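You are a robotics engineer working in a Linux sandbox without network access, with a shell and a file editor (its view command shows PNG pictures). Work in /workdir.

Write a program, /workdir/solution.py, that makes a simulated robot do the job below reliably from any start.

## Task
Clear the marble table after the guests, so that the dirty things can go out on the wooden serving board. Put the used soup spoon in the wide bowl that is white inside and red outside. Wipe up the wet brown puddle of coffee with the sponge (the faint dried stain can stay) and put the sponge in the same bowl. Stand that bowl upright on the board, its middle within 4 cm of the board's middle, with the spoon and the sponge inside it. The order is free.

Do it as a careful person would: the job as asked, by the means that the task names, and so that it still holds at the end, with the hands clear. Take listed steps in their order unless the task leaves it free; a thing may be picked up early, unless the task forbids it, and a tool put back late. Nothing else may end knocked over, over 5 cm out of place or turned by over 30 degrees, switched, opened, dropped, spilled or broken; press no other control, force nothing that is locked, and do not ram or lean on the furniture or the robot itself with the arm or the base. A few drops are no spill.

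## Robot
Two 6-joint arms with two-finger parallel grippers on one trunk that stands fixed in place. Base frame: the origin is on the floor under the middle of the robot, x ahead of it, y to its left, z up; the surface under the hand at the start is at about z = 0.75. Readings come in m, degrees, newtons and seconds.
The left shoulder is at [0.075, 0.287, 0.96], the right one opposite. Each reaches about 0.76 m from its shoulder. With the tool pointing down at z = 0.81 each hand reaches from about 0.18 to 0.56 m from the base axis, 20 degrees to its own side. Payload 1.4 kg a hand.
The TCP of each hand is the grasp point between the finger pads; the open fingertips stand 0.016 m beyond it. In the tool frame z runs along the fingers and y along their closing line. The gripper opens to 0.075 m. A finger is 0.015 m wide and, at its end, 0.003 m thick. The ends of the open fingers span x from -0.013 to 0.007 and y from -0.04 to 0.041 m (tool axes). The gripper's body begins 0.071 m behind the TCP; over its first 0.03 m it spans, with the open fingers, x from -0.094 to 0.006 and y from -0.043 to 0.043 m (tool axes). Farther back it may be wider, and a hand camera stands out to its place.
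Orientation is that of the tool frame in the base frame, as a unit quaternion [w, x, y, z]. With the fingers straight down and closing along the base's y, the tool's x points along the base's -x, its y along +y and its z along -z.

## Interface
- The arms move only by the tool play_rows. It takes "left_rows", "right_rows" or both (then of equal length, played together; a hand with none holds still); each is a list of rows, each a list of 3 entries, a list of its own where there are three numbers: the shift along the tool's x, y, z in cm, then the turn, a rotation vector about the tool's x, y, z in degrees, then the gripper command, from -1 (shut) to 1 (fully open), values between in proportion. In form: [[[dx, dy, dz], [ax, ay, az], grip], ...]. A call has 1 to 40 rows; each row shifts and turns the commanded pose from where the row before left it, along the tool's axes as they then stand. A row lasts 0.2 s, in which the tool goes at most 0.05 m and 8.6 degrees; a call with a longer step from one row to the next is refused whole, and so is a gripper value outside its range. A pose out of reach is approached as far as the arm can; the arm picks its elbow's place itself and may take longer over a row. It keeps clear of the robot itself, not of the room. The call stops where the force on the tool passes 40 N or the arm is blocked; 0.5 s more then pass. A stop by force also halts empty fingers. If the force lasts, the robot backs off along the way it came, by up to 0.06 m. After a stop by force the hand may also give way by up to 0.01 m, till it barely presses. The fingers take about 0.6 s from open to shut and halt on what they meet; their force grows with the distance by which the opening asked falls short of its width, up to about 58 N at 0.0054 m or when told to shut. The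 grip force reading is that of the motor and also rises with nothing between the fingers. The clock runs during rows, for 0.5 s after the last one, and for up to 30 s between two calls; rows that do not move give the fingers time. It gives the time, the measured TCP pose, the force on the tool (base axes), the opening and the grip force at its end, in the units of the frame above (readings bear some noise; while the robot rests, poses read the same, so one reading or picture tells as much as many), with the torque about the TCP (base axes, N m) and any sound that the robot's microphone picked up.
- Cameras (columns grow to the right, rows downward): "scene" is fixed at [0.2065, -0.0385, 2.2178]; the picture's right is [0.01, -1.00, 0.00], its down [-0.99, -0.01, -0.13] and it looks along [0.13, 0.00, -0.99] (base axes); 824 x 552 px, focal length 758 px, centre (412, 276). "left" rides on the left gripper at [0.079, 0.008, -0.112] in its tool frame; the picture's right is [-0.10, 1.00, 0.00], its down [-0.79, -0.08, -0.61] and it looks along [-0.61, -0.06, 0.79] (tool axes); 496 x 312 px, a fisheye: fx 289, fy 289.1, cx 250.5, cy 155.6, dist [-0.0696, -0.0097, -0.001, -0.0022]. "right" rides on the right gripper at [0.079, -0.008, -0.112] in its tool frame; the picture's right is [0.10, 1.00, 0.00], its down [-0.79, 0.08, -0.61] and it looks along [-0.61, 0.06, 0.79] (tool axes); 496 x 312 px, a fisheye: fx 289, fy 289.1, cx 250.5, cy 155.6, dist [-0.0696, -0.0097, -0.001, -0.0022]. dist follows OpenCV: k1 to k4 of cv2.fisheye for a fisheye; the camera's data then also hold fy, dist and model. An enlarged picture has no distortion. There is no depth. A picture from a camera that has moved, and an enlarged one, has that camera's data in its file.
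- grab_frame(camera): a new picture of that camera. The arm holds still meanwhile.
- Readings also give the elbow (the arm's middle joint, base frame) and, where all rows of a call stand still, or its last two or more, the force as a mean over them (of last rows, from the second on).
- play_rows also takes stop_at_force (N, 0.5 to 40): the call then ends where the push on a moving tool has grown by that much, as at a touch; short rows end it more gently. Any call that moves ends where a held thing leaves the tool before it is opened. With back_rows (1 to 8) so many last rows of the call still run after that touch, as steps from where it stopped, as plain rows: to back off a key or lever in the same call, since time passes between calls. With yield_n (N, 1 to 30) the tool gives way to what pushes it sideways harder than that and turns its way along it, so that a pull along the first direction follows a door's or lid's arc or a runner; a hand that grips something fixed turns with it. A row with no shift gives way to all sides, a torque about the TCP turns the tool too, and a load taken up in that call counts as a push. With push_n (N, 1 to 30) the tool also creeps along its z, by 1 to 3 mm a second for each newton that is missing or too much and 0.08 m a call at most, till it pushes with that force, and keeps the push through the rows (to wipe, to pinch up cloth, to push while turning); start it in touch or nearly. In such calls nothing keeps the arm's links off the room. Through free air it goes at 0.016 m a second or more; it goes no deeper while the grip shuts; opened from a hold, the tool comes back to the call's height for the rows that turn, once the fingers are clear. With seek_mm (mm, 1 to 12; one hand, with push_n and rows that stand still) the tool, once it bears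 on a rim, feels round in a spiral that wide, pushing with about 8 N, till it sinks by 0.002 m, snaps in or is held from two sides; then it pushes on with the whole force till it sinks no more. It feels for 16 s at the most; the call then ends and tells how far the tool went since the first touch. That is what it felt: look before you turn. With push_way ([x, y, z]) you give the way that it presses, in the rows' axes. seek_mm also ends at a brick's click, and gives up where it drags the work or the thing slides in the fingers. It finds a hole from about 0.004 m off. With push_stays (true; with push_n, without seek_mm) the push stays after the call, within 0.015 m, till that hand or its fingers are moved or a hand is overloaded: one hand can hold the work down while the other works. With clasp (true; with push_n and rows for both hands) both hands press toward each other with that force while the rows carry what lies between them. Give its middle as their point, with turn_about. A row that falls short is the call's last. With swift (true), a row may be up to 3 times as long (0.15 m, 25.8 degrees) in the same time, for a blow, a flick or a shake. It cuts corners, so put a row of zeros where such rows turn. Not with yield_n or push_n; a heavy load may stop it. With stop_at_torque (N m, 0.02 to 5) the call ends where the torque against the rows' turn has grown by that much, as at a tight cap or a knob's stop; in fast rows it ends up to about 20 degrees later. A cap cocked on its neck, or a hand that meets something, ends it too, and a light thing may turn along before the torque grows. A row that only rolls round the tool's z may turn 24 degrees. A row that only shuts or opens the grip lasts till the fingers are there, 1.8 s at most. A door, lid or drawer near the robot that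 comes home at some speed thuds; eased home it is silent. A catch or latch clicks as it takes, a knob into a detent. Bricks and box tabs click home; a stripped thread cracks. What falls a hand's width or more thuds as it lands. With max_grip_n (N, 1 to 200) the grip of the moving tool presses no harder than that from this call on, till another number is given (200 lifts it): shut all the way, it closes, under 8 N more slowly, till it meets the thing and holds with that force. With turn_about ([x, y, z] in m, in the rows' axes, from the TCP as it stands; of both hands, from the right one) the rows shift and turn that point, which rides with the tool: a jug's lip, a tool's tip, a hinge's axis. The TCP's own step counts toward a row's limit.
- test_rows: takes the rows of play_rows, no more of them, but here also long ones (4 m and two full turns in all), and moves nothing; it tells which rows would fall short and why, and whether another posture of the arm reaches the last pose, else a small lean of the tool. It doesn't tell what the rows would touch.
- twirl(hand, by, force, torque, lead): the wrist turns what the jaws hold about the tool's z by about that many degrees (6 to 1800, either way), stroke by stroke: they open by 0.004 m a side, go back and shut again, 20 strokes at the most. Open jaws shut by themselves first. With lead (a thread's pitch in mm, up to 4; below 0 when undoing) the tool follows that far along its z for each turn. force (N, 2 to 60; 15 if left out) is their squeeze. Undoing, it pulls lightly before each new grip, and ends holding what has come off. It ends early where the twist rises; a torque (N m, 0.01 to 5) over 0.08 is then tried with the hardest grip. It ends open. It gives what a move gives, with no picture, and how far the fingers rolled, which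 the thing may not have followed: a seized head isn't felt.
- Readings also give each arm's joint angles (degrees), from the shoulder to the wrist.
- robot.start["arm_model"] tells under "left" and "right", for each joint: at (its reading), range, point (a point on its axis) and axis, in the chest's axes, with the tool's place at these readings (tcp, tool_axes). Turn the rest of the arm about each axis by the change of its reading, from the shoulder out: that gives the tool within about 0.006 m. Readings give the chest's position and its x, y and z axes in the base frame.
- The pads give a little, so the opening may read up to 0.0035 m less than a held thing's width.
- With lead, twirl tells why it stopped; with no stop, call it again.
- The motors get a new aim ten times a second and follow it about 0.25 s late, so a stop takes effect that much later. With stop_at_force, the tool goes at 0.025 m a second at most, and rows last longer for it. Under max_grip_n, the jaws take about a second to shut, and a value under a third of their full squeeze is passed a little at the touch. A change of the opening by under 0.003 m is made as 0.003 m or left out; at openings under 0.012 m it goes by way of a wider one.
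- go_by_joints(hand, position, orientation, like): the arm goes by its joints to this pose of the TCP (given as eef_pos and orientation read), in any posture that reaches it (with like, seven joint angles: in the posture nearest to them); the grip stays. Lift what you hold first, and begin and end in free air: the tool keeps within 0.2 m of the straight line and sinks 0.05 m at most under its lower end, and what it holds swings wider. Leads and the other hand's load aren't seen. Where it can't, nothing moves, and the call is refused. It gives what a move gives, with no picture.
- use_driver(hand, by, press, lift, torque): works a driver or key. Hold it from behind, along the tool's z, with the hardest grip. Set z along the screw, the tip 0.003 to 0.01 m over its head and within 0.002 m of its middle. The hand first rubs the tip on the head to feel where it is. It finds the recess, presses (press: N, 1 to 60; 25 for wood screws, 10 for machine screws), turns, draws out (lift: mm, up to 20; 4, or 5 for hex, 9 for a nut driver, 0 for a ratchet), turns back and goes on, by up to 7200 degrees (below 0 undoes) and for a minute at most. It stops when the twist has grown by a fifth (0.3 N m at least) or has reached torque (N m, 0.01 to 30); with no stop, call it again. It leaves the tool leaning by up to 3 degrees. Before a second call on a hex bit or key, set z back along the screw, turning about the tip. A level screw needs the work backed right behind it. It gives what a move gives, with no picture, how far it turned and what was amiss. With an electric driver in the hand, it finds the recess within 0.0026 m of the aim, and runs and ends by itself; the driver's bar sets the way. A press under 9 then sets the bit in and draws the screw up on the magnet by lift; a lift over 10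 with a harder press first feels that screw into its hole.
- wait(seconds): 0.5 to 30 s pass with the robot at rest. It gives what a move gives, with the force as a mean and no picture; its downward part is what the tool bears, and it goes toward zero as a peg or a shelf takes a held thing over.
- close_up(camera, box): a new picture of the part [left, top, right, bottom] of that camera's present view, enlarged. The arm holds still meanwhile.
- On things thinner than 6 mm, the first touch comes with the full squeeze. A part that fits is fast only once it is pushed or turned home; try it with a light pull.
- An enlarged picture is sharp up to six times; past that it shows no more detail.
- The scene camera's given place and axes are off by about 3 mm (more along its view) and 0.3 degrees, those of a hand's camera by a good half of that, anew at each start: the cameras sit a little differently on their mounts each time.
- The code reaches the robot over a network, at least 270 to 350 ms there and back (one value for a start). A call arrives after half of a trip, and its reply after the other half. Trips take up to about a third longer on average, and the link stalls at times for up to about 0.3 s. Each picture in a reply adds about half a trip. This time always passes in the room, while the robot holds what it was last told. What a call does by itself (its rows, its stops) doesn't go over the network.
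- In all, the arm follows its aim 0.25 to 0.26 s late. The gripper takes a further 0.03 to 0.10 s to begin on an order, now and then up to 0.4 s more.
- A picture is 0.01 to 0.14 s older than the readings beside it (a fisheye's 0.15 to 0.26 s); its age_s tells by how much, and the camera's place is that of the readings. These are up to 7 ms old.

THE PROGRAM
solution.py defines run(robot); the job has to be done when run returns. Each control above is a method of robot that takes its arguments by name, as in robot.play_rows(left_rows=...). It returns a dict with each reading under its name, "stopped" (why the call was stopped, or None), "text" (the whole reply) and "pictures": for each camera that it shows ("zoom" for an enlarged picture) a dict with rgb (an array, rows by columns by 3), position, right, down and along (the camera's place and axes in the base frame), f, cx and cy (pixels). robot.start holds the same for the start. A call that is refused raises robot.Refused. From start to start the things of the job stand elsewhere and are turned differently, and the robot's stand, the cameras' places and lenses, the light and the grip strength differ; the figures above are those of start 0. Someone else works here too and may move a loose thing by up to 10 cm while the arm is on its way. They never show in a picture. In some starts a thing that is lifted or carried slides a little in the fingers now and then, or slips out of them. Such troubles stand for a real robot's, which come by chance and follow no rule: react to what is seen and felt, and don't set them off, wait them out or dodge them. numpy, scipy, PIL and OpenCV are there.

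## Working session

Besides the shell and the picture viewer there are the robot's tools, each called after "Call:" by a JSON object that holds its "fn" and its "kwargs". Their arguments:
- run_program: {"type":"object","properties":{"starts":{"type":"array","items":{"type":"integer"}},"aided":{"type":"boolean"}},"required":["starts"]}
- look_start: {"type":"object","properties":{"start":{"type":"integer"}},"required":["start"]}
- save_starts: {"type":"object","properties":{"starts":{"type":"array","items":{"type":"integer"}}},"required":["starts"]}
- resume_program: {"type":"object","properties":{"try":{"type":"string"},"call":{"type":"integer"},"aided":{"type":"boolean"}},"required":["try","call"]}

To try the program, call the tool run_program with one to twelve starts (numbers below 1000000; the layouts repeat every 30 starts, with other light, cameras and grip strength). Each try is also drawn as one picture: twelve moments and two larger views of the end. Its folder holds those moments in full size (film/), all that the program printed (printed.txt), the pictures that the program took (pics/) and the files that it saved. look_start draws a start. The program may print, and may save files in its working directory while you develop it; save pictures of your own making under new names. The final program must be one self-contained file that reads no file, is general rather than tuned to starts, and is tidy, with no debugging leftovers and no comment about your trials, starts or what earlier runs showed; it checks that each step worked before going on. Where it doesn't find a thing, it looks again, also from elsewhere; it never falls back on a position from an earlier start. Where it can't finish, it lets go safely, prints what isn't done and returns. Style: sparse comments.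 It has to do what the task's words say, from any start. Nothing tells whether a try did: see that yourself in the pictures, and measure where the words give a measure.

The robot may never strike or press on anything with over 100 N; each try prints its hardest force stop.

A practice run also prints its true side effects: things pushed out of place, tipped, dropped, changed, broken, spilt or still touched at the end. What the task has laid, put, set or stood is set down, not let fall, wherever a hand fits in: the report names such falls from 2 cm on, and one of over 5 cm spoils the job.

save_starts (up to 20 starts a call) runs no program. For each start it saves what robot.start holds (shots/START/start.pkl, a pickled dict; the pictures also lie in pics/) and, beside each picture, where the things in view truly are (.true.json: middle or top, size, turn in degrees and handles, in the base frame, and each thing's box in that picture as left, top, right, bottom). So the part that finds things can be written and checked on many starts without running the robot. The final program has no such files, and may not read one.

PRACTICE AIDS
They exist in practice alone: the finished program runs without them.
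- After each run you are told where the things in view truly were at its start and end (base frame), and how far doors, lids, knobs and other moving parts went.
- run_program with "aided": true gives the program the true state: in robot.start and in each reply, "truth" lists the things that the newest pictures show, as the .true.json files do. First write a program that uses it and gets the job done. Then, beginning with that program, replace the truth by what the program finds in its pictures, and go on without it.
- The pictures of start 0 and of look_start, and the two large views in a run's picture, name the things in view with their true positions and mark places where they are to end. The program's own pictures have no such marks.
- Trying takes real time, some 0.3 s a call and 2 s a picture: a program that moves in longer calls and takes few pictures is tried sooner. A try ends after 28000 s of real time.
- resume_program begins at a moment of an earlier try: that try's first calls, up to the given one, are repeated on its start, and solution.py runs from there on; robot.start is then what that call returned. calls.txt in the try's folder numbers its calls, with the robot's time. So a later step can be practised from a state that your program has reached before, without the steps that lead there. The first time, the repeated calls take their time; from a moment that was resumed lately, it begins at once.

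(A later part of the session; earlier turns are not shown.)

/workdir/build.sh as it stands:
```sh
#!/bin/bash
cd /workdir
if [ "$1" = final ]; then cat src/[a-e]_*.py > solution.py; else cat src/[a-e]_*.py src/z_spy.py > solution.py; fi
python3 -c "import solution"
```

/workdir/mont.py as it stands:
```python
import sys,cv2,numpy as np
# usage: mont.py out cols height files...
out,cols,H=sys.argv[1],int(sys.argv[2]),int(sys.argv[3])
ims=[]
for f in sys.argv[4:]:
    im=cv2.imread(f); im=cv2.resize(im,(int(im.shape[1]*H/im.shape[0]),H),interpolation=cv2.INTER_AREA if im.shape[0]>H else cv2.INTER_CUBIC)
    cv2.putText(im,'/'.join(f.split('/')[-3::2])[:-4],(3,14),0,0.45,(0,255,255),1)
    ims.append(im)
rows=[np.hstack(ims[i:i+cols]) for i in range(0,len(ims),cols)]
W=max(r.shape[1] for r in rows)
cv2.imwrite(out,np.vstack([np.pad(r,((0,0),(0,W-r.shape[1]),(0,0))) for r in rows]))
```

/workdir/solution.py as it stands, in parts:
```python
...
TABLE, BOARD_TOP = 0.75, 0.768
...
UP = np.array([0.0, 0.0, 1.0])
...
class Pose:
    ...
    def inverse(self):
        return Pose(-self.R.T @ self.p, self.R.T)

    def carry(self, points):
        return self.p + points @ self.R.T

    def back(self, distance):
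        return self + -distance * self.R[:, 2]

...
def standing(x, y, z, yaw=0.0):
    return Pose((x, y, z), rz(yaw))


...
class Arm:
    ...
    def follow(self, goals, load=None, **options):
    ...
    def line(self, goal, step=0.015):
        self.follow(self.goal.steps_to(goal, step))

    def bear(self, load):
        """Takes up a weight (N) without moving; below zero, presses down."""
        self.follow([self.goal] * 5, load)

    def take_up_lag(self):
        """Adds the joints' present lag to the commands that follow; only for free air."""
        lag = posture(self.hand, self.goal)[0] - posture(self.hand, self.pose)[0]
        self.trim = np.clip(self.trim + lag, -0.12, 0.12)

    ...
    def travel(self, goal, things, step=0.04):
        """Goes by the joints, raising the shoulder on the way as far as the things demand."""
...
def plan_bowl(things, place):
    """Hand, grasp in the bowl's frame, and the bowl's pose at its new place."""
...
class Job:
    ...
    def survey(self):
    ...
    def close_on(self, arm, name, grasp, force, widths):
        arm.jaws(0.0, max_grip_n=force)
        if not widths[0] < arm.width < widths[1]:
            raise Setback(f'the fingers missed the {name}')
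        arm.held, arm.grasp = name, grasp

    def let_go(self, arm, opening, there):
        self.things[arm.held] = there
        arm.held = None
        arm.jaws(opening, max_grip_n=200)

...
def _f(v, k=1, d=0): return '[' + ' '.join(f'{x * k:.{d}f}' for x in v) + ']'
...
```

```bash
cd /workdir && head -24 runs/010_start7/printed.txt; ls runs/010_start7/pics runs/010_start7/film | tr '\n' ' '; python3 mont.py view/z.png 3 340 runs/010_start7/pics/0{0[1-9],[1-9]?}_*.png
```

```text
#1 3s l travel<park p[200 450 1000] err[-0 0 0] rot[-0.3 0.7 0.4] dq[-0.1 0.7 -0.5 0.5 0.3 0.5] F[2 1 0] w74.9 g0 
#2 6s r travel<park p[200 -451 999] err[-0 -1 -1] rot[-0.5 0.5 -0.1] dq[0.2 0.0 0.3 -0.4 -0.7 -0.3] F[3 -3 1] w74.9 g0 
#3 pic scene g spoon[0.411,0.025,0.759]t0y90 bowl[0.553,0.024,0.792]t0y-8 sponge[0.533,0.215,0.766]top0.782 board[0.414,-0.205,0.759]t0y171
#4 pic zoom g spoon[0.411,0.025,0.759]t0y90 bowl[0.553,0.024,0.792]t0y-8 sponge[0.533,0.215,0.766]top0.782 board[0.414,-0.205,0.759]t0y171
#5 pic zoom g spoon[0.411,0.025,0.759]t0y90 bowl[0.553,0.024,0.792]t0y-8 sponge[0.533,0.215,0.766]top0.782 board[0.414,-0.205,0.759]t0y171
== survey {'board': ('[413 -203 750]', 171), 'bowl': ('[555 25 750]', 0), 'sponge': ('[537 217 750]', 137), 'spoon': ('[415 26 750]', 91)} inside set() coffee 6032
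-- plan_bowl ease 0.99 right 0.1s
#6 16s r travel<move_bowl p[447 -48 900] err[2 0 6] rot[0.8 -0.2 -0.3] dq[-0.2 -0.6 -0.4 0.4 0.3 -0.3] F[-1 -2 1] w40.2 g0 
#7 17s r line<move_bowl p[458 -40 865] err[-4 -2 1] rot[0.1 0.4 -0.2] dq[0.1 -0.7 0.6 0.3 0.2 -0.4] F[-4 -4 1] w40.2 g0 
#8 pic right move_bowl spoon[0.411,0.025,0.759]t0y90 bowl[0.553,0.024,0.792]t0y-8 sponge[0.533,0.215,0.766]top0.782 board[0.414,-0.205,0.759]t0y171
   fit bowl [553 46 750] yaw 0 shift [-2 21 0] sure 0.72
#9 19s r line<move_bowl p[464 -15 860] err[2 1 0] rot[0.3 -0.3 0.6] dq[-0.1 -0.6 0.7 -0.3 0.6 0.3] F[-3 -4 1] w40.2 g0 
#10 21s r line<move_bowl p[485 -2 818] err[-0 1 0] rot[-0.1 -0.1 0.4] dq[0.2 -0.7 0.7 0.3 0.2 -0.1] F[-6 -6 2] w40.2 g0 
#11 22s r jaws<close_on p[486 -2 818] err[0 -0 -0] rot[-0.3 -0.0 0.1] dq[0.1 -0.6 0.5 0.6 0.0 -0.3] F[-3 -2 1] w11.7 g55 
#12 24s r bear<move_bowl p[489 1 822] err[4 4 4] rot[0.5 -1.3 0.0] dq[0.3 1.2 1.7 4.5 1.2 -0.8] F[-1 -2 -4] w11.7 g55 
#13 26s r line<move_bowl p[486 -2 851] err[1 0 -13] rot[-0.8 0.5 0.1] dq[0.2 3.1 1.7 4.8 1.4 -0.8] F[-0 0 -7] w11.7 g55 
#14 27s r line<move_bowl p[486 -2 866] err[0 0 2] rot[-0.0 -0.0 0.2] dq[0.2 3.0 1.5 5.1 1.5 -0.6] F[5 4 -7] w11.7 g55 
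#15 32s r move_bowl<step p[364 -215 897] err[29 17 33] rot[4.2 -8.1 1.0] dq[0.2 0.6 -0.3 -0.7 2.0 -0.2] F[3 3 -2] w14.4 g55 
#16 pic scene step spoon[0.411,0.025,0.759]t0y90 bowl[0.423,-0.196,0.821]t27y-21 sponge[0.533,0.215,0.766]top0.782 board[0.409,-0.216,0.759]t0y171
#17 34s r line<move_bowl p[339 -236 850] err[4 -4 9] rot[-1.3 -1.9 -0.9] dq[0.4 -1.0 -0.6 -0.0 -0.2 0.1] F[-5 1 8] w10.5 g55 
#18 36s r move_bowl<step p[346 -233 848] err[10 -1 12] rot[-0.5 -3.4 -0.6] dq[0.1 -1.0 -0.5 -1.4 -2.0 0.5] F[-2 -1 3] w10.5 g55 
#19 38s r jaws<let_go p[341 -230 843] err[6 2 7] rot[-0.2 -1.8 -0.0] dq[0.4 -0.5 -0.5 -0.6 -1.1 0.2] F[-1 0 3] w40.6 g0 
#20 40s r line<move_bowl p[293 -244 900] err[-0 -0 -4] rot[-0.1 0.5 0.1] dq[-0.3 0.7 0.4 -0.6 0.3 0.2] F[2 -2 -3] w40.6 g0 
#21 45s r travel<park p[199 -449 998] err[-1 1 -2] rot[-0.2 0.1 0.4] dq[0.2 -0.4 0.8 -0.5 -0.2 0.2] F[-2 3 -4] w40.6 g0 
runs/010_start7/film: 00_0s.png 01_6s.png 02_7s.png 03_16s.png 04_22s.png 05_27s.png 06_27s.png 07_32s.png 08_37s.png 09_45s.png 10_45s.png 11_47s.png  runs/010_start7/pics: 000_left.json 000_left.png 000_right.json 000_right.png 000_scene.json 000_scene.png 004_scene.json 004_scene.png 005_zoom.json 005_zoom.png 006_zoom.json 006_zoom.png 010_right.json 010_right.png 020_scene.json 020_scene.png 028_scene.json 028_scene.png 029_zoom.json 029_zoom.png 030_zoom.json 030_zoom.png 
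```

View /workdir/view/z.png

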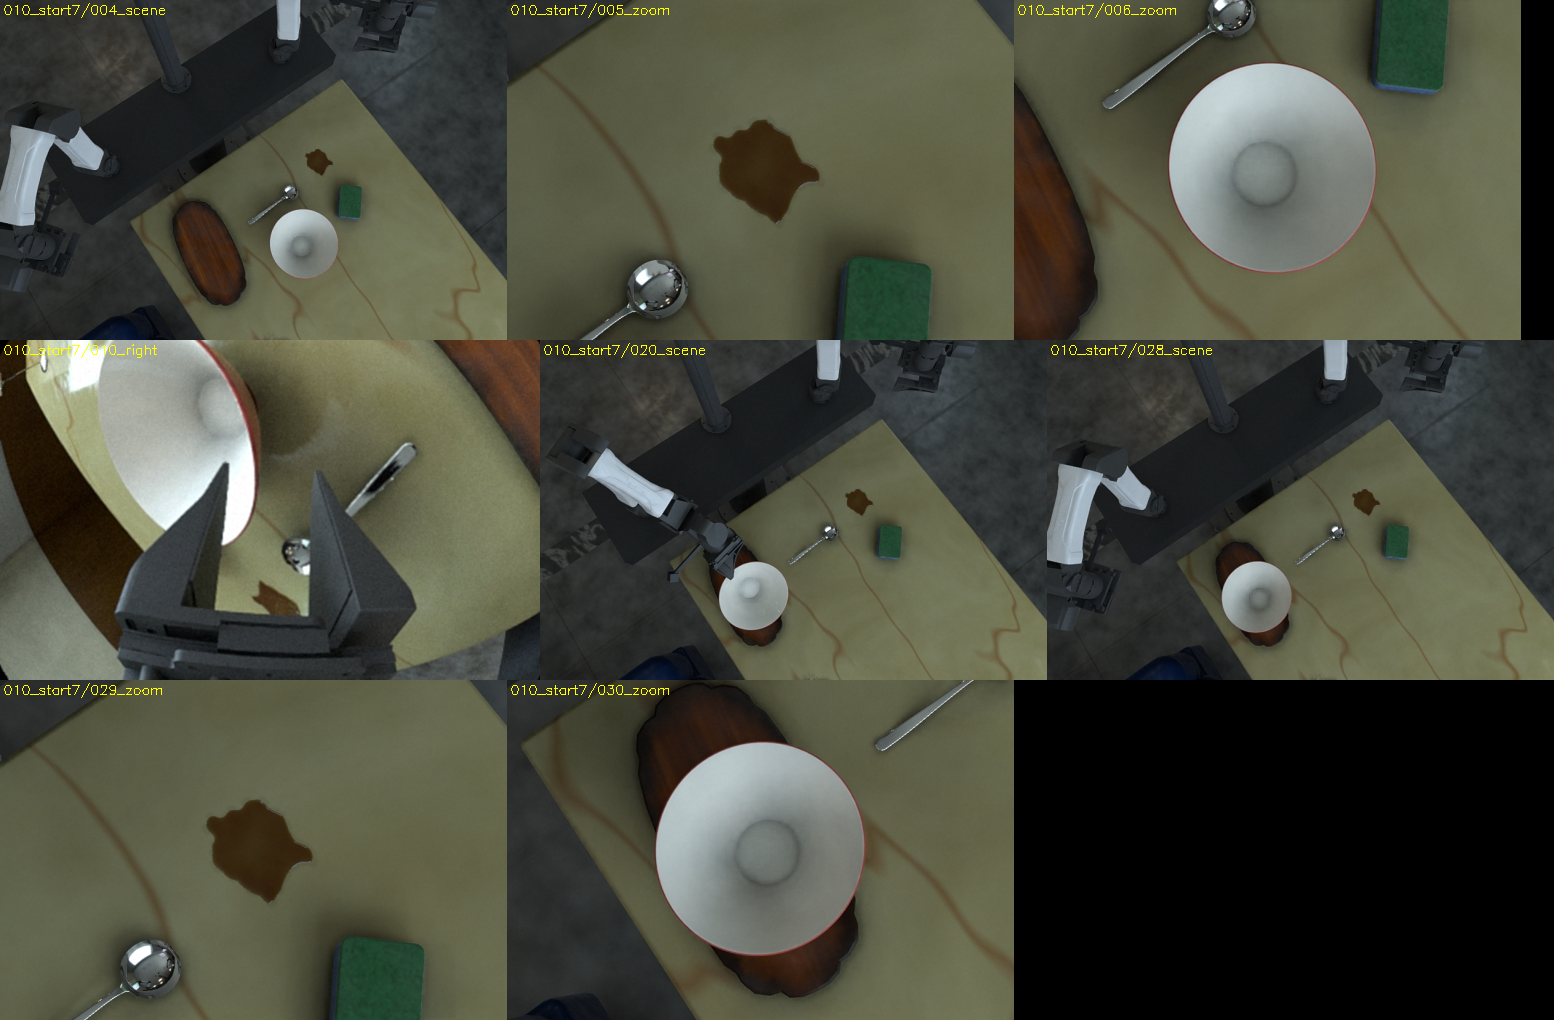

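```bash
cd /workdir && python3 mont.py view/z.png 2 520 runs/010_start7/film/0{4,6,7,8}_*.png; cat runs/010_start7/calls.txt | cut -c1-200 | sed -n 10,26p
```

```text
10 20.7 s play_rows
11 21.9 s play_rows
12 23.9 s play_rows
13 26.0 s play_rows
14 27.0 s play_rows
15 31.8 s play_rows
16 32.1 s grab_frame
17 34.2 s play_rows
18 36.2 s play_rows
19 37.5 s play_rows
20 39.5 s play_rows
21 45.1 s play_rows
22 45.4 s grab_frame
23 46.5 s close_up
24 47.0 s close_up
```

View /workdir/view/z.png

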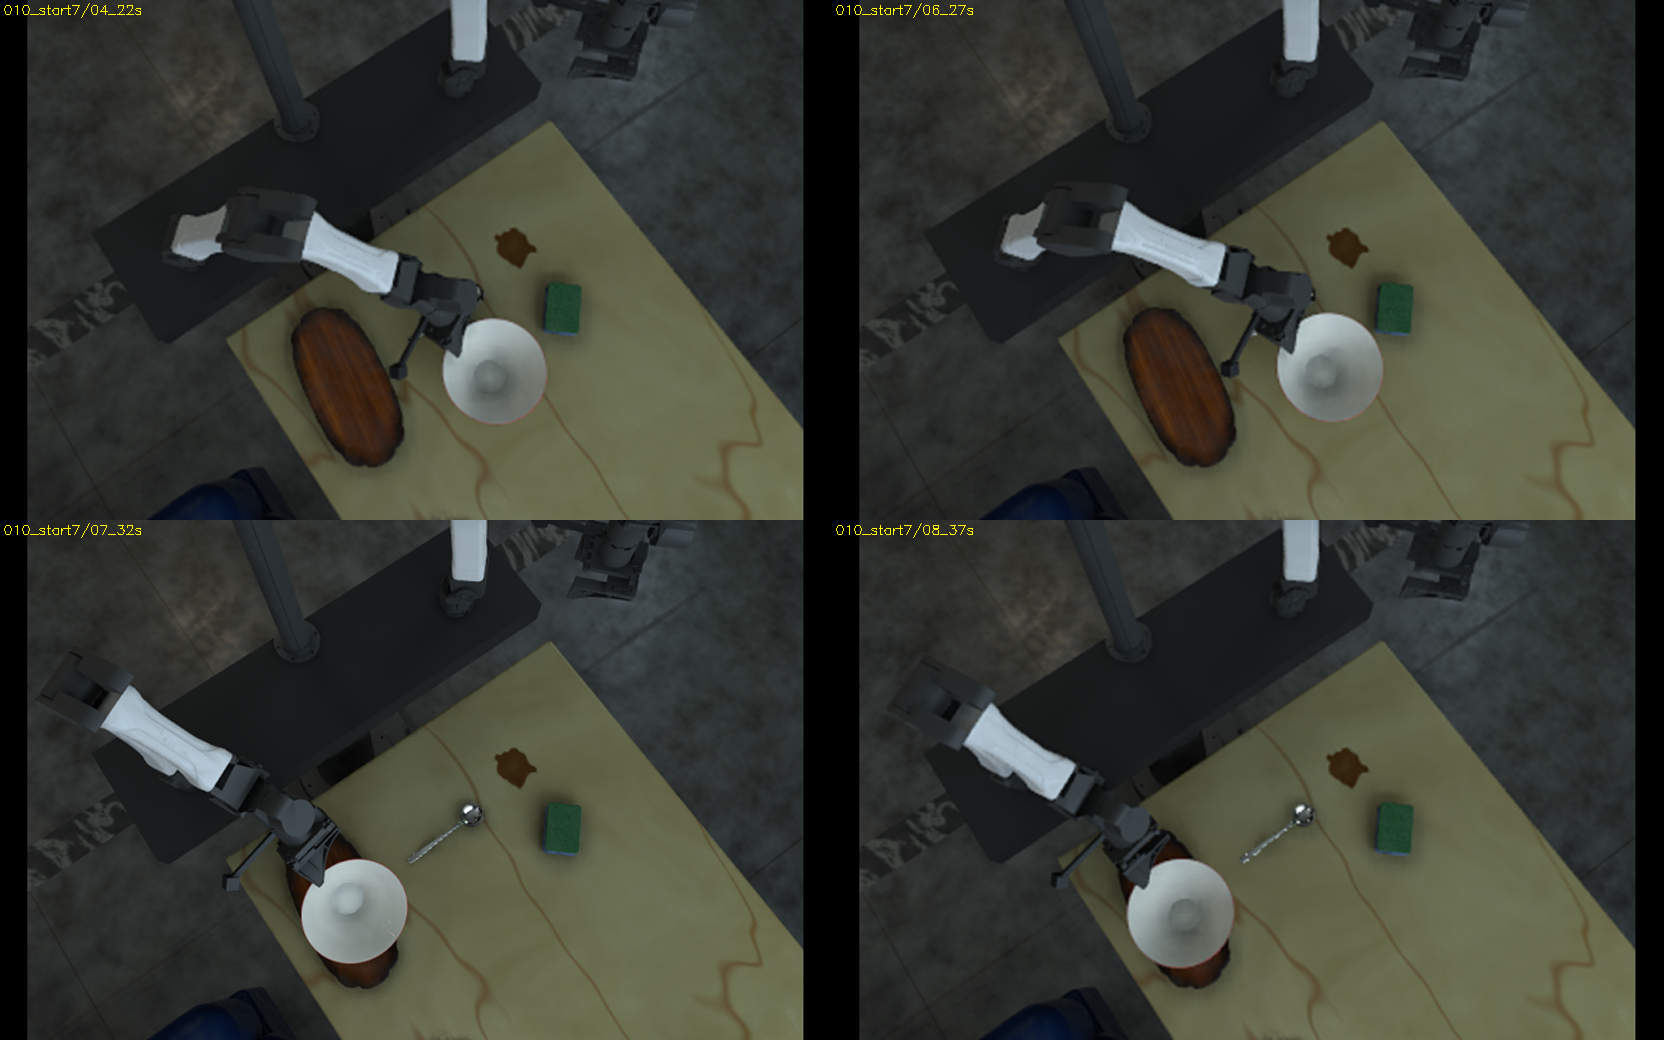

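```bash
cd /workdir && cat > dev/x1.py <<'E'

def peek(robot, arm, tag):
    r = robot._r.grab_frame(camera=arm.hand)
    T = {t['name'].split()[-1]: t for t in r['truth'] if 'centre' in t}
    b = T.get('bowl')
    if b:
        c = arm.pose.inverse().carry(np.array(b['centre']))
        print(f"      {tag} bowl {b['centre']} tilt {b['tilt']} yaw {b['yaw']} footz {b['foot_top_z']} in tool {_f(c,1000)}")
        return b
def _run(robot):
    job = Job(robot); job.survey()
    for depth in (0.02, 0.035, 0.045):
        T = {t['name'].split()[-1]: t for t in robot._r.grab_frame(camera='scene')['truth'] if 'centre' in t}
        bowl = job.things['bowl'] = standing(*T['bowl']['centre'][:2], TABLE)
        ease, hand, grasp, there = plan_bowl(job.things, bowl.p + (-0.03, -0.03, 0))
        grasp = grasp.back(0.02 - depth)
        arm = job.arms[hand]; arm.opening = 0.05
        print('DEPTH', depth, 'nominal in tool', _f(grasp.inverse().carry(0.0425 * UP), 1000))
        arm.travel((bowl @ grasp).back(0.09), job.things)
        arm.line((bowl @ grasp).back(0.055)); arm.take_up_lag()
        arm.line(bowl @ grasp, 0.01); peek(robot, arm, 'at')
        job.close_on(arm, 'bowl', grasp, 200, (0.003, 0.03)); peek(robot, arm, 'shut')
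        arm.bear(5.0)
        arm.line(bowl @ grasp + 0.05 * UP, 0.008); peek(robot, arm, 'up')
        robot.wait(seconds=5); peek(robot, arm, 'wait')
        arm.line(arm.goal + (-0.08, -0.06, 0), 0.015); peek(robot, arm, 'moved')
        arm.line(arm.goal + (0.08, 0.06, 0), 0.015); peek(robot, arm, 'moved')
        arm.line(bowl @ grasp + 0.005 * UP, 0.006)
        arm.trim = np.zeros(6)
        arm.follow([bowl @ grasp] * 6, 0.0); peek(robot, arm, 'down')
        job.let_go(arm, 0.05, bowl)
        arm.line(arm.goal.back(0.09))
E
./build.sh; cat dev/x1.py >> solution.py
```

```text
(no output)
```

Call:
{"fn": "run_program", "kwargs": {"starts": [7,14], "aided": true}}

```text
start 7: the program ran to its end; ended at 113 s after 68 calls; force stops 0; side effects: dish sponge was laid on the spill, not wiped over it; picture: runs/011_start7/film.png
truly, at the start (base frame, m): soup spoon middle [0.411, 0.025, 0.759], turned 90.0 degrees; noodle bowl middle [0.553, 0.024, 0.792], turned -8.0 degrees; sponge middle [0.533, 0.215, 0.766]; wooden serving board top [0.414, -0.205, 0.768], turned 171.0 degrees; wooden serving board middle [0.414, -0.205, 0.759], turned 171.0 degrees
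truly, at the end (base frame, m): soup spoon middle [0.411, 0.025, 0.759], turned 90.0 degrees; noodle bowl middle [0.591, -0.018, 0.792], turned -12.0 degrees; sponge middle [0.533, 0.215, 0.766]; wooden serving board top [0.414, -0.205, 0.768], turned 171.0 degrees; wooden serving board middle [0.414, -0.205, 0.759], turned 171.0 degrees
g56 
      down bowl [0.592, -0.001, 0.794] tilt 2 yaw -1.0 footz [0.747, 0.84] in tool [5 -49 71]
#30 78s r jaws<let_go p[518 -40 817] err[6 7 12] rot[1.2 -1.5 0.4] dq[0.2 -0.6 -1.0 -0.3 0.2 0.1] F[0 -0 2] w49.5 g0 
#31 81s r line<_run p[473 -70 880] err[3 2 -2] rot[0.4 -0.1 -0.1] dq[-0.2 0.7 -0.5 -0.5 0.3 -0.0] F[4 2 -1] w49.5 g0 
-- plan_bowl ease 0.96 right 0.1s
DEPTH 0.045 nominal in tool [-8 -55 41]
#32 82s r travel<_run p[491 -66 875] err[-2 1 2] rot[0.2 -0.4 -0.3] dq[0.4 -0.6 0.7 -0.5 -0.4 -0.5] F[-6 -3 -0] w49.5 g0 
#33 84s r line<_run p[506 -57 846] err[-3 -0 3] rot[-0.2 0.1 -0.4] dq[0.4 -0.7 0.4 0.4 -0.5 -0.6] F[-5 -2 1] w49.5 g0 
#34 86s r line<_run p[536 -44 798] err[1 -2 0] rot[0.0 -0.1 -0.3] dq[0.2 -0.8 0.5 0.4 -0.6 -0.6] F[-4 -2 2] w49.5 g0 
      at bowl [0.591, -0.001, 0.792] tilt 0 yaw -1.0 footz [0.75, 0.835] in tool [-10 -54 42]
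#35 88s r jaws<close_on p[547 -37 808] err[11 5 11] rot[1.1 -2.5 0.3] dq[0.2 -0.8 -0.4 -1.3 -0.6 0.1] F[0 -0 0] w10.9 g55 
      shut bowl [0.594, -0.001, 0.795] tilt 4 yaw -3.0 footz [0.743, 0.846] in tool [-8 -40 45]
#36 90s r bear<_run p[548 -37 809] err[12 6 12] rot[1.6 -2.5 0.6] dq[0.0 1.2 0.9 4.3 1.1 -0.4] F[-1 -1 -4] w10.5 g55 
#37 92s r line<_run p[538 -42 836] err[2 -0 -11] rot[-0.1 0.6 0.8] dq[-0.1 3.1 1.6 5.3 1.5 -0.2] F[1 1 -7] w10.9 g55 
      up bowl [0.583, -0.008, 0.813] tilt 10 yaw -2.0 footz [0.749, 0.877] in tool [-6 -35 49]
      wait bowl [0.581, -0.011, 0.81] tilt 12 yaw -3.0 footz [0.741, 0.879] in tool [-5 -31 50]
#39 101s r line<_run p[460 -99 842] err[4 3 -5] rot[0.6 0.4 0.8] dq[0.0 2.4 1.0 5.5 1.8 -0.5] F[7 5 -6] w10.9 g55 
      moved bowl [0.505, -0.071, 0.82] tilt 11 yaw -4.0 footz [0.753, 0.887] in tool [-0 -33 48]
#40 104s r line<_run p[541 -43 852] err[6 -1 4] rot[1.0 -0.6 0.6] dq[-0.4 1.1 1.9 5.3 1.8 -0.3] F[-7 -4 -5] w10.9 g55 
      moved bowl [0.589, -0.018, 0.83] tilt 10 yaw -5.0 footz [0.765, 0.895] in tool [3 -33 48]
#41 106s r line<_run p[547 -38 816] err[11 4 14] rot[1.8 -1.9 0.6] dq[-0.2 0.8 0.8 5.1 1.7 -0.4] F[0 1 -1] w10.9 g55 
#42 108s r _run<run p[539 -39 807] err[3 3 10] rot[1.1 -0.7 0.0] dq[-0.1 -0.9 -0.4 0.2 0.6 -0.2] F[-0 0 3] w10.1 g55 
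      down bowl [0.592, -0.013, 0.796] tilt 7 yaw -6.0 footz [0.742, 0.851] in tool [4 -42 42]
#43 110s r jaws<let_go p[538 -39 804] err[2 3 6] rot[1.0 -0.2 0.2] dq[-0.1 -0.6 -0.5 0.3 0.7 -0.2] F[0 0 1] w50.3 g0 
#44 112s r line<_run p[497 -66 870] err[4 1 -3] rot[0.4 0.0 0.1] dq[-0.3 0.8 -0.5 -0.5 0.5 0.2] F[5 2 -1] w50.3 g0

start 14: the program crashed; ended at 22 s after 11 calls; force stops 0; side effects: dish sponge was laid on the spill, not wiped over it; picture: runs/011_start14/film.png
truly, at the start (base frame, m): soup spoon middle [0.305, 0.029, 0.759], turned -87.0 degrees; noodle bowl middle [0.54, -0.07, 0.792], turned 180.0 degrees; sponge middle [0.553, 0.216, 0.766]; wooden serving board top [0.534, -0.349, 0.768], turned -17.0 degrees; wooden serving board middle [0.534, -0.349, 0.759], turned -17.0 degrees
truly, at the end (base frame, m): soup spoon middle [0.305, 0.029, 0.759], turned -87.0 degrees; noodle bowl middle [0.603, -0.106, 0.792], turned 179.0 degrees; sponge middle [0.553, 0.216, 0.766]; wooden serving board top [0.534, -0.349, 0.768], turned -17.0 degrees; wooden serving board middle [0.534, -0.349, 0.759], turned -17.0 degrees
#1 3s l travel<park p[199 451 1001] err[-1 1 1] rot[-0.1 0.3 -0.0] dq[0.3 0.3 -0.4 0.4 0.1 -0.3] F[4 3 3] w75.1 g0 
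#2 6s r travel<park p[200 -452 1001] err[0 -2 1] rot[0.2 0.4 -0.1] dq[-0.1 0.7 -0.9 0.6 -0.2 0.1] F[3 -2 3] w75.1 g0 
#3 pic scene g spoon[0.305,0.029,0.759]t0y-87 bowl[0.54,-0.07,0.792]t0y180 sponge[0.553,0.216,0.766]top0.782 board[0.534,-0.349,0.759]t0y-17
#4 pic zoom g spoon[0.305,0.029,0.759]t0y-87 bowl[0.54,-0.07,0.792]t0y180 sponge[0.553,0.216,0.766]top0.782 board[0.534,-0.349,0.759]t0y-17
#5 pic zoom g spoon[0.305,0.029,0.759]t0y-87 bowl[0.54,-0.07,0.792]t0y180 sponge[0.553,0.216,0.766]top0.782 board[0.534,-0.349,0.759]t0y-17
== survey {'board': ('[538 -350 750]', 163), 'bowl': ('[544 -72 750]', 0), 'sponge': ('[558 213 750]', 47), 'spoon': ('[312 27 750]', -88)} inside set() coffee 4691
-- plan_bowl ease 0.99 right 0.1s
DEPTH 0.02 nominal in tool [-8 -55 66]
#6 16s r travel<_run p[433 -144 897] err[2 -2 4] rot[0.0 -0.0 -0.3] dq[-0.4 -0.1 -0.8 0.8 0.0 0.0] F[1 -0 2] w50.0 g0 
#7 17s r line<_run p[444 -136 863] err[-3 -4 -1] rot[-0.3 0.5 -0.2] dq[-0.2 -0.4 0.4 0.6 -0.0 0.0] F[-3 -2 2] w50.0 g0 
#8 20s r line<_run p[472 -117 819] err[-0 1 1] rot[0.1 -0.2 0.3] dq[-0.2 -0.6 0.6 0.4 0.1 0.2] F[-4 -3 1] w50.0 g0 
      at bowl [0.603, -0.106, 0.792] tilt 0 yaw 179.0 footz [0.75, 0.835] in tool [56 -84 87]
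#9 21s r jaws<close_on p[474 -116 821] err[1 2 3] rot[0.3 -0.5 0.2] dq[-0.1 -0.6 0.4 0.2 0.1 0.1] F[-2 -2 2] w0.0 g44 
Traceback (most recent call last):
  File "solution.py", line 811, in run
    _run(s)
    ~~~~^^^
  File "solution.py", line 835, in _run
    job.close_on(arm, 'bowl', grasp, 200, (0.003, 0.03)); peek(robot, arm, 'shut')
    ~~~~~~~~~~~~^^^^^^^^^^^^^^^^^^^^^^^^^^^^^^^^^^^^^^^^
  File "solution.py", line 593, in close_on
    raise Setback(f'the fingers missed the {name}')
<run_path>.Setback: the fingers missed the bowl
```

```bash
cd /workdir && for d in $(ls -d runs/* | tail -2); do echo $d; grep -v -e ' pic ' -e travel -e let_go $d/printed.txt | cut -c1-150; done
```

```text
runs/011_start14
== survey {'board': ('[538 -350 750]', 163), 'bowl': ('[544 -72 750]', 0), 'sponge': ('[558 213 750]', 47), 'spoon': ('[312 27 750]', -88)} inside set
-- plan_bowl ease 0.99 right 0.1s
DEPTH 0.02 nominal in tool [-8 -55 66]
#7 17s r line<_run p[444 -136 863] err[-3 -4 -1] rot[-0.3 0.5 -0.2] dq[-0.2 -0.4 0.4 0.6 -0.0 0.0] F[-3 -2 2] w50.0 g0 
#8 20s r line<_run p[472 -117 819] err[-0 1 1] rot[0.1 -0.2 0.3] dq[-0.2 -0.6 0.6 0.4 0.1 0.2] F[-4 -3 1] w50.0 g0 
      at bowl [0.603, -0.106, 0.792] tilt 0 yaw 179.0 footz [0.75, 0.835] in tool [56 -84 87]
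#9 21s r jaws<close_on p[474 -116 821] err[1 2 3] rot[0.3 -0.5 0.2] dq[-0.1 -0.6 0.4 0.2 0.1 0.1] F[-2 -2 2] w0.0 g44 
Traceback (most recent call last):
  File "solution.py", line 811, in run
    _run(s)
    ~~~~^^^
  File "solution.py", line 835, in _run
    job.close_on(arm, 'bowl', grasp, 200, (0.003, 0.03)); peek(robot, arm, 'shut')
    ~~~~~~~~~~~~^^^^^^^^^^^^^^^^^^^^^^^^^^^^^^^^^^^^^^^^
  File "solution.py", line 593, in close_on
    raise Setback(f'the fingers missed the {name}')
<run_path>.Setback: the fingers missed the bowl
runs/011_start7
== survey {'board': ('[413 -203 750]', 171), 'bowl': ('[555 25 750]', 0), 'sponge': ('[537 217 750]', 137), 'spoon': ('[415 26 750]', 91)} inside set(
-- plan_bowl ease 0.97 right 0.1s
DEPTH 0.02 nominal in tool [-8 55 66]
#7 15s r line<_run p[448 -26 865] err[-4 -1 1] rot[0.0 0.3 0.3] dq[0.0 -0.7 0.7 0.3 0.3 0.1] F[-4 -3 2] w49.9 g0 
#8 17s r line<_run p[479 -9 819] err[1 1 1] rot[0.2 -0.1 0.1] dq[0.1 -0.5 0.3 0.3 0.4 0.1] F[-3 -1 2] w49.9 g0 
      at bowl [0.575, -0.023, 0.792] tilt 0 yaw -8.0 footz [0.75, 0.835] in tool [-60 49 64]
#9 18s r jaws<close_on p[489 -5 828] err[12 5 10] rot[1.3 -1.9 -0.7] dq[-0.0 -0.5 -0.8 -0.8 0.1 -0.5] F[-1 -1 2] w12.5 g55 
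      shut bowl [0.582, 0.0, 0.797] tilt 8 yaw 9.0 footz [0.739, 0.854] in tool [-41 50 73]
#10 21s r bear<_run p[491 -5 830] err[13 5 12] rot[1.8 -2.4 -0.8] dq[-0.2 1.3 0.9 4.6 -0.7 0.0] F[-0 1 -3] w12.5 g55 
#11 23s r line<_run p[480 -10 859] err[3 -0 -10] rot[0.1 0.6 -0.7] dq[-0.1 2.9 2.0 5.6 -0.6 0.0] F[-1 -1 -8] w12.5 g56 
      up bowl [0.568, -0.005, 0.816] tilt 10 yaw 10.0 footz [0.751, 0.881] in tool [-38 44 78]
      wait bowl [0.569, -0.004, 0.817] tilt 10 yaw 10.0 footz [0.752, 0.882] in tool [-38 45 78]
#13 32s r line<_run p[401 -67 866] err[3 3 -2] rot[0.3 0.8 -0.4] dq[0.1 2.3 1.0 6.8 -0.5 -0.0] F[4 3 -6] w12.5 g55 
      moved bowl [0.487, -0.059, 0.824] tilt 10 yaw 11.0 footz [0.759, 0.889] in tool [-36 45 78]
#14 35s r line<_run p[482 -9 872] err[4 1 4] rot[1.1 -0.5 -0.3] dq[-0.2 1.3 2.1 5.6 -0.1 0.2] F[-5 -2 -3] w12.5 g55 
      moved bowl [0.569, -0.001, 0.833] tilt 9 yaw 11.0 footz [0.771, 0.895] in tool [-37 44 77]
#15 38s r line<_run p[485 -6 835] err[7 5 12] rot[1.5 -1.2 -0.2] dq[-0.1 0.8 1.2 6.1 -0.0 0.3] F[1 -0 -2] w12.5 g56 
#16 40s r _run<run p[483 -6 831] err[5 4 13] rot[1.6 -1.3 -0.2] dq[-0.0 -1.1 -0.3 -0.4 0.5 -0.6] F[0 -0 4] w12.1 g55 
      down bowl [0.574, 0.002, 0.796] tilt 7 yaw 11.0 footz [0.738, 0.854] in tool [-39 48 76]
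#18 43s r line<_run p[438 -32 892] err[3 2 -1] rot[0.3 -0.1 -0.2] dq[0.1 0.8 -0.5 -0.4 0.0 -0.3] F[4 2 -2] w50.3 g0 
-- plan_bowl ease 0.96 right 0.1s
DEPTH 0.035 nominal in tool [-8 -55 51]
#20 51s r line<_run p[483 -65 853] err[-3 -3 2] rot[0.1 0.2 -0.4] dq[-0.1 -0.8 0.8 0.2 -0.0 -0.4] F[-4 -2 2] w50.3 g0 
#21 53s r line<_run p[513 -44 806] err[1 2 0] rot[-0.2 -0.1 0.2] dq[0.1 -0.5 0.1 0.6 -0.2 -0.2] F[-1 -0 2] w50.3 g0 
      at bowl [0.572, -0.003, 0.792] tilt 0 yaw 7.0 footz [0.75, 0.835] in tool [-6 -53 51]
#22 55s r jaws<close_on p[520 -40 814] err[8 7 8] rot[0.4 -2.1 0.3] dq[0.2 -0.6 -0.5 -0.8 -0.7 0.2] F[-2 0 2] w10.9 g55 
      shut bowl [0.576, -0.003, 0.794] tilt 3 yaw 6.0 footz [0.746, 0.842] in tool [-4 -44 54]
#23 58s r bear<_run p[523 -41 816] err[11 6 11] rot[0.7 -2.5 0.1] dq[-0.0 1.3 0.8 4.7 0.5 -0.4] F[2 2 -4] w10.9 g55 
#24 60s r line<_run p[514 -46 845] err[2 1 -11] rot[-0.7 0.0 0.4] dq[-0.1 3.0 1.9 5.0 0.9 -0.3] F[-1 0 -8] w10.9 g55 
      up bowl [0.566, -0.008, 0.818] tilt 6 yaw 6.0 footz [0.763, 0.873] in tool [-7 -39 57]
      wait bowl [0.567, -0.008, 0.819] tilt 6 yaw 6.0 footz [0.764, 0.874] in tool [-6 -41 57]
#26 69s r line<_run p[439 -100 858] err[7 7 2] rot[0.4 -1.2 0.2] dq[0.4 2.0 0.9 4.9 0.7 -0.9] F[2 1 -7] w12.5 g55 
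      moved bowl [0.496, -0.063, 0.823] tilt 8 yaw 3.0 footz [0.765, 0.88] in tool [-3 -36 67]
#27 72s r line<_run p[517 -44 860] err[5 3 5] rot[0.2 -1.0 0.3] dq[-0.1 1.4 1.4 5.7 1.0 -0.4] F[-6 -5 -5] w13.3 g55 
      moved bowl [0.577, -0.012, 0.807] tilt 14 yaw -1.0 footz [0.738, 0.877] in tool [3 -26 82]
#28 74s r line<_run p[533 -34 841] err[21 13 30] rot[2.8 -5.0 0.1] dq[-0.1 0.1 -0.3 3.9 0.8 -0.5] F[0 -0 2] w12.9 g56 
#29 77s r _run<run p[520 -38 823] err[8 8 17] rot[1.6 -2.4 0.7] dq[0.2 -1.2 -0.8 -0.8 0.2 0.5] F[-2 0 4] w11.7 g56 
      down bowl [0.592, -0.001, 0.794] tilt 2 yaw -1.0 footz [0.747, 0.84] in tool [5 -49 71]
#31 81s r line<_run p[473 -70 880] err[3 2 -2] rot[0.4 -0.1 -0.1] dq[-0.2 0.7 -0.5 -0.5 0.3 -0.0] F[4 2 -1] w49.5 g0 
-- plan_bowl ease 0.96 right 0.1s
DEPTH 0.045 nominal in tool [-8 -55 41]
#33 84s r line<_run p[506 -57 846] err[-3 -0 3] rot[-0.2 0.1 -0.4] dq[0.4 -0.7 0.4 0.4 -0.5 -0.6] F[-5 -2 1] w49.5 g0 
#34 86s r line<_run p[536 -44 798] err[1 -2 0] rot[0.0 -0.1 -0.3] dq[0.2 -0.8 0.5 0.4 -0.6 -0.6] F[-4 -2 2] w49.5 g0 
      at bowl [0.591, -0.001, 0.792] tilt 0 yaw -1.0 footz [0.75, 0.835] in tool [-10 -54 42]
#35 88s r jaws<close_on p[547 -37 808] err[11 5 11] rot[1.1 -2.5 0.3] dq[0.2 -0.8 -0.4 -1.3 -0.6 0.1] F[0 -0 0] w10.9 g55 
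      shut bowl [0.594, -0.001, 0.795] tilt 4 yaw -3.0 footz [0.743, 0.846] in tool [-8 -40 45]
#36 90s r bear<_run p[548 -37 809] err[12 6 12] rot[1.6 -2.5 0.6] dq[0.0 1.2 0.9 4.3 1.1 -0.4] F[-1 -1 -4] w10.5 g55 
#37 92s r line<_run p[538 -42 836] err[2 -0 -11] rot[-0.1 0.6 0.8] dq[-0.1 3.1 1.6 5.3 1.5 -0.2] F[1 1 -7] w10.9 g55 
      up bowl [0.583, -0.008, 0.813] tilt 10 yaw -2.0 footz [0.749, 0.877] in tool [-6 -35 49]
      wait bowl [0.581, -0.011, 0.81] tilt 12 yaw -3.0 footz [0.741, 0.879] in tool [-5 -31 50]
#39 101s r line<_run p[460 -99 842] err[4 3 -5] rot[0.6 0.4 0.8] dq[0.0 2.4 1.0 5.5 1.8 -0.5] F[7 5 -6] w10.9 g55 
      moved bowl [0.505, -0.071, 0.82] tilt 11 yaw -4.0 footz [0.753, 0.887] in tool [-0 -33 48]
#40 104s r line<_run p[541 -43 852] err[6 -1 4] rot[1.0 -0.6 0.6] dq[-0.4 1.1 1.9 5.3 1.8 -0.3] F[-7 -4 -5] w10.9 g55 
      moved bowl [0.589, -0.018, 0.83] tilt 10 yaw -5.0 footz [0.765, 0.895] in tool [3 -33 48]
#41 106s r line<_run p[547 -38 816] err[11 4 14] rot[1.8 -1.9 0.6] dq[-0.2 0.8 0.8 5.1 1.7 -0.4] F[0 1 -1] w10.9 g55 
#42 108s r _run<run p[539 -39 807] err[3 3 10] rot[1.1 -0.7 0.0] dq[-0.1 -0.9 -0.4 0.2 0.6 -0.2] F[-0 0 3] w10.1 g55 
      down bowl [0.592, -0.013, 0.796] tilt 7 yaw -6.0 footz [0.742, 0.851] in tool [4 -42 42]
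#44 112s r line<_run p[497 -66 870] err[4 1 -3] rot[0.4 0.0 0.1] dq[-0.3 0.8 -0.5 -0.5 0.5 0.2] F[5 2 -1] w50.3 g0 
```

```bash
cd /workdir && ls runs/011_start7/pics/*right.png | tr '\n' ' '; python3 mont.py view/z.png 4 250 $(ls runs/011_start7/pics/*right.png | sed -n '2,4p;9,14p;16,18p;20,21p') runs/011_start14/pics/01*right.png
```

```text
runs/011_start7/pics/000_right.png runs/011_start7/pics/012_right.png runs/011_start7/pics/014_right.png runs/011_start7/pics/018_right.png runs/011_start7/pics/021_right.png runs/011_start7/pics/023_right.png runs/011_start7/pics/026_right.png runs/011_start7/pics/029_right.png runs/011_start7/pics/038_right.png runs/011_start7/pics/041_right.png runs/011_start7/pics/044_right.png runs/011_start7/pics/047_right.png runs/011_start7/pics/049_right.png runs/011_start7/pics/052_right.png runs/011_start7/pics/055_right.png runs/011_start7/pics/063_right.png runs/011_start7/pics/066_right.png runs/011_start7/pics/070_right.png runs/011_start7/pics/073_right.png runs/011_start7/pics/075_right.png runs/011_start7/pics/078_right.png runs/011_start7/pics/081_right.png 
```

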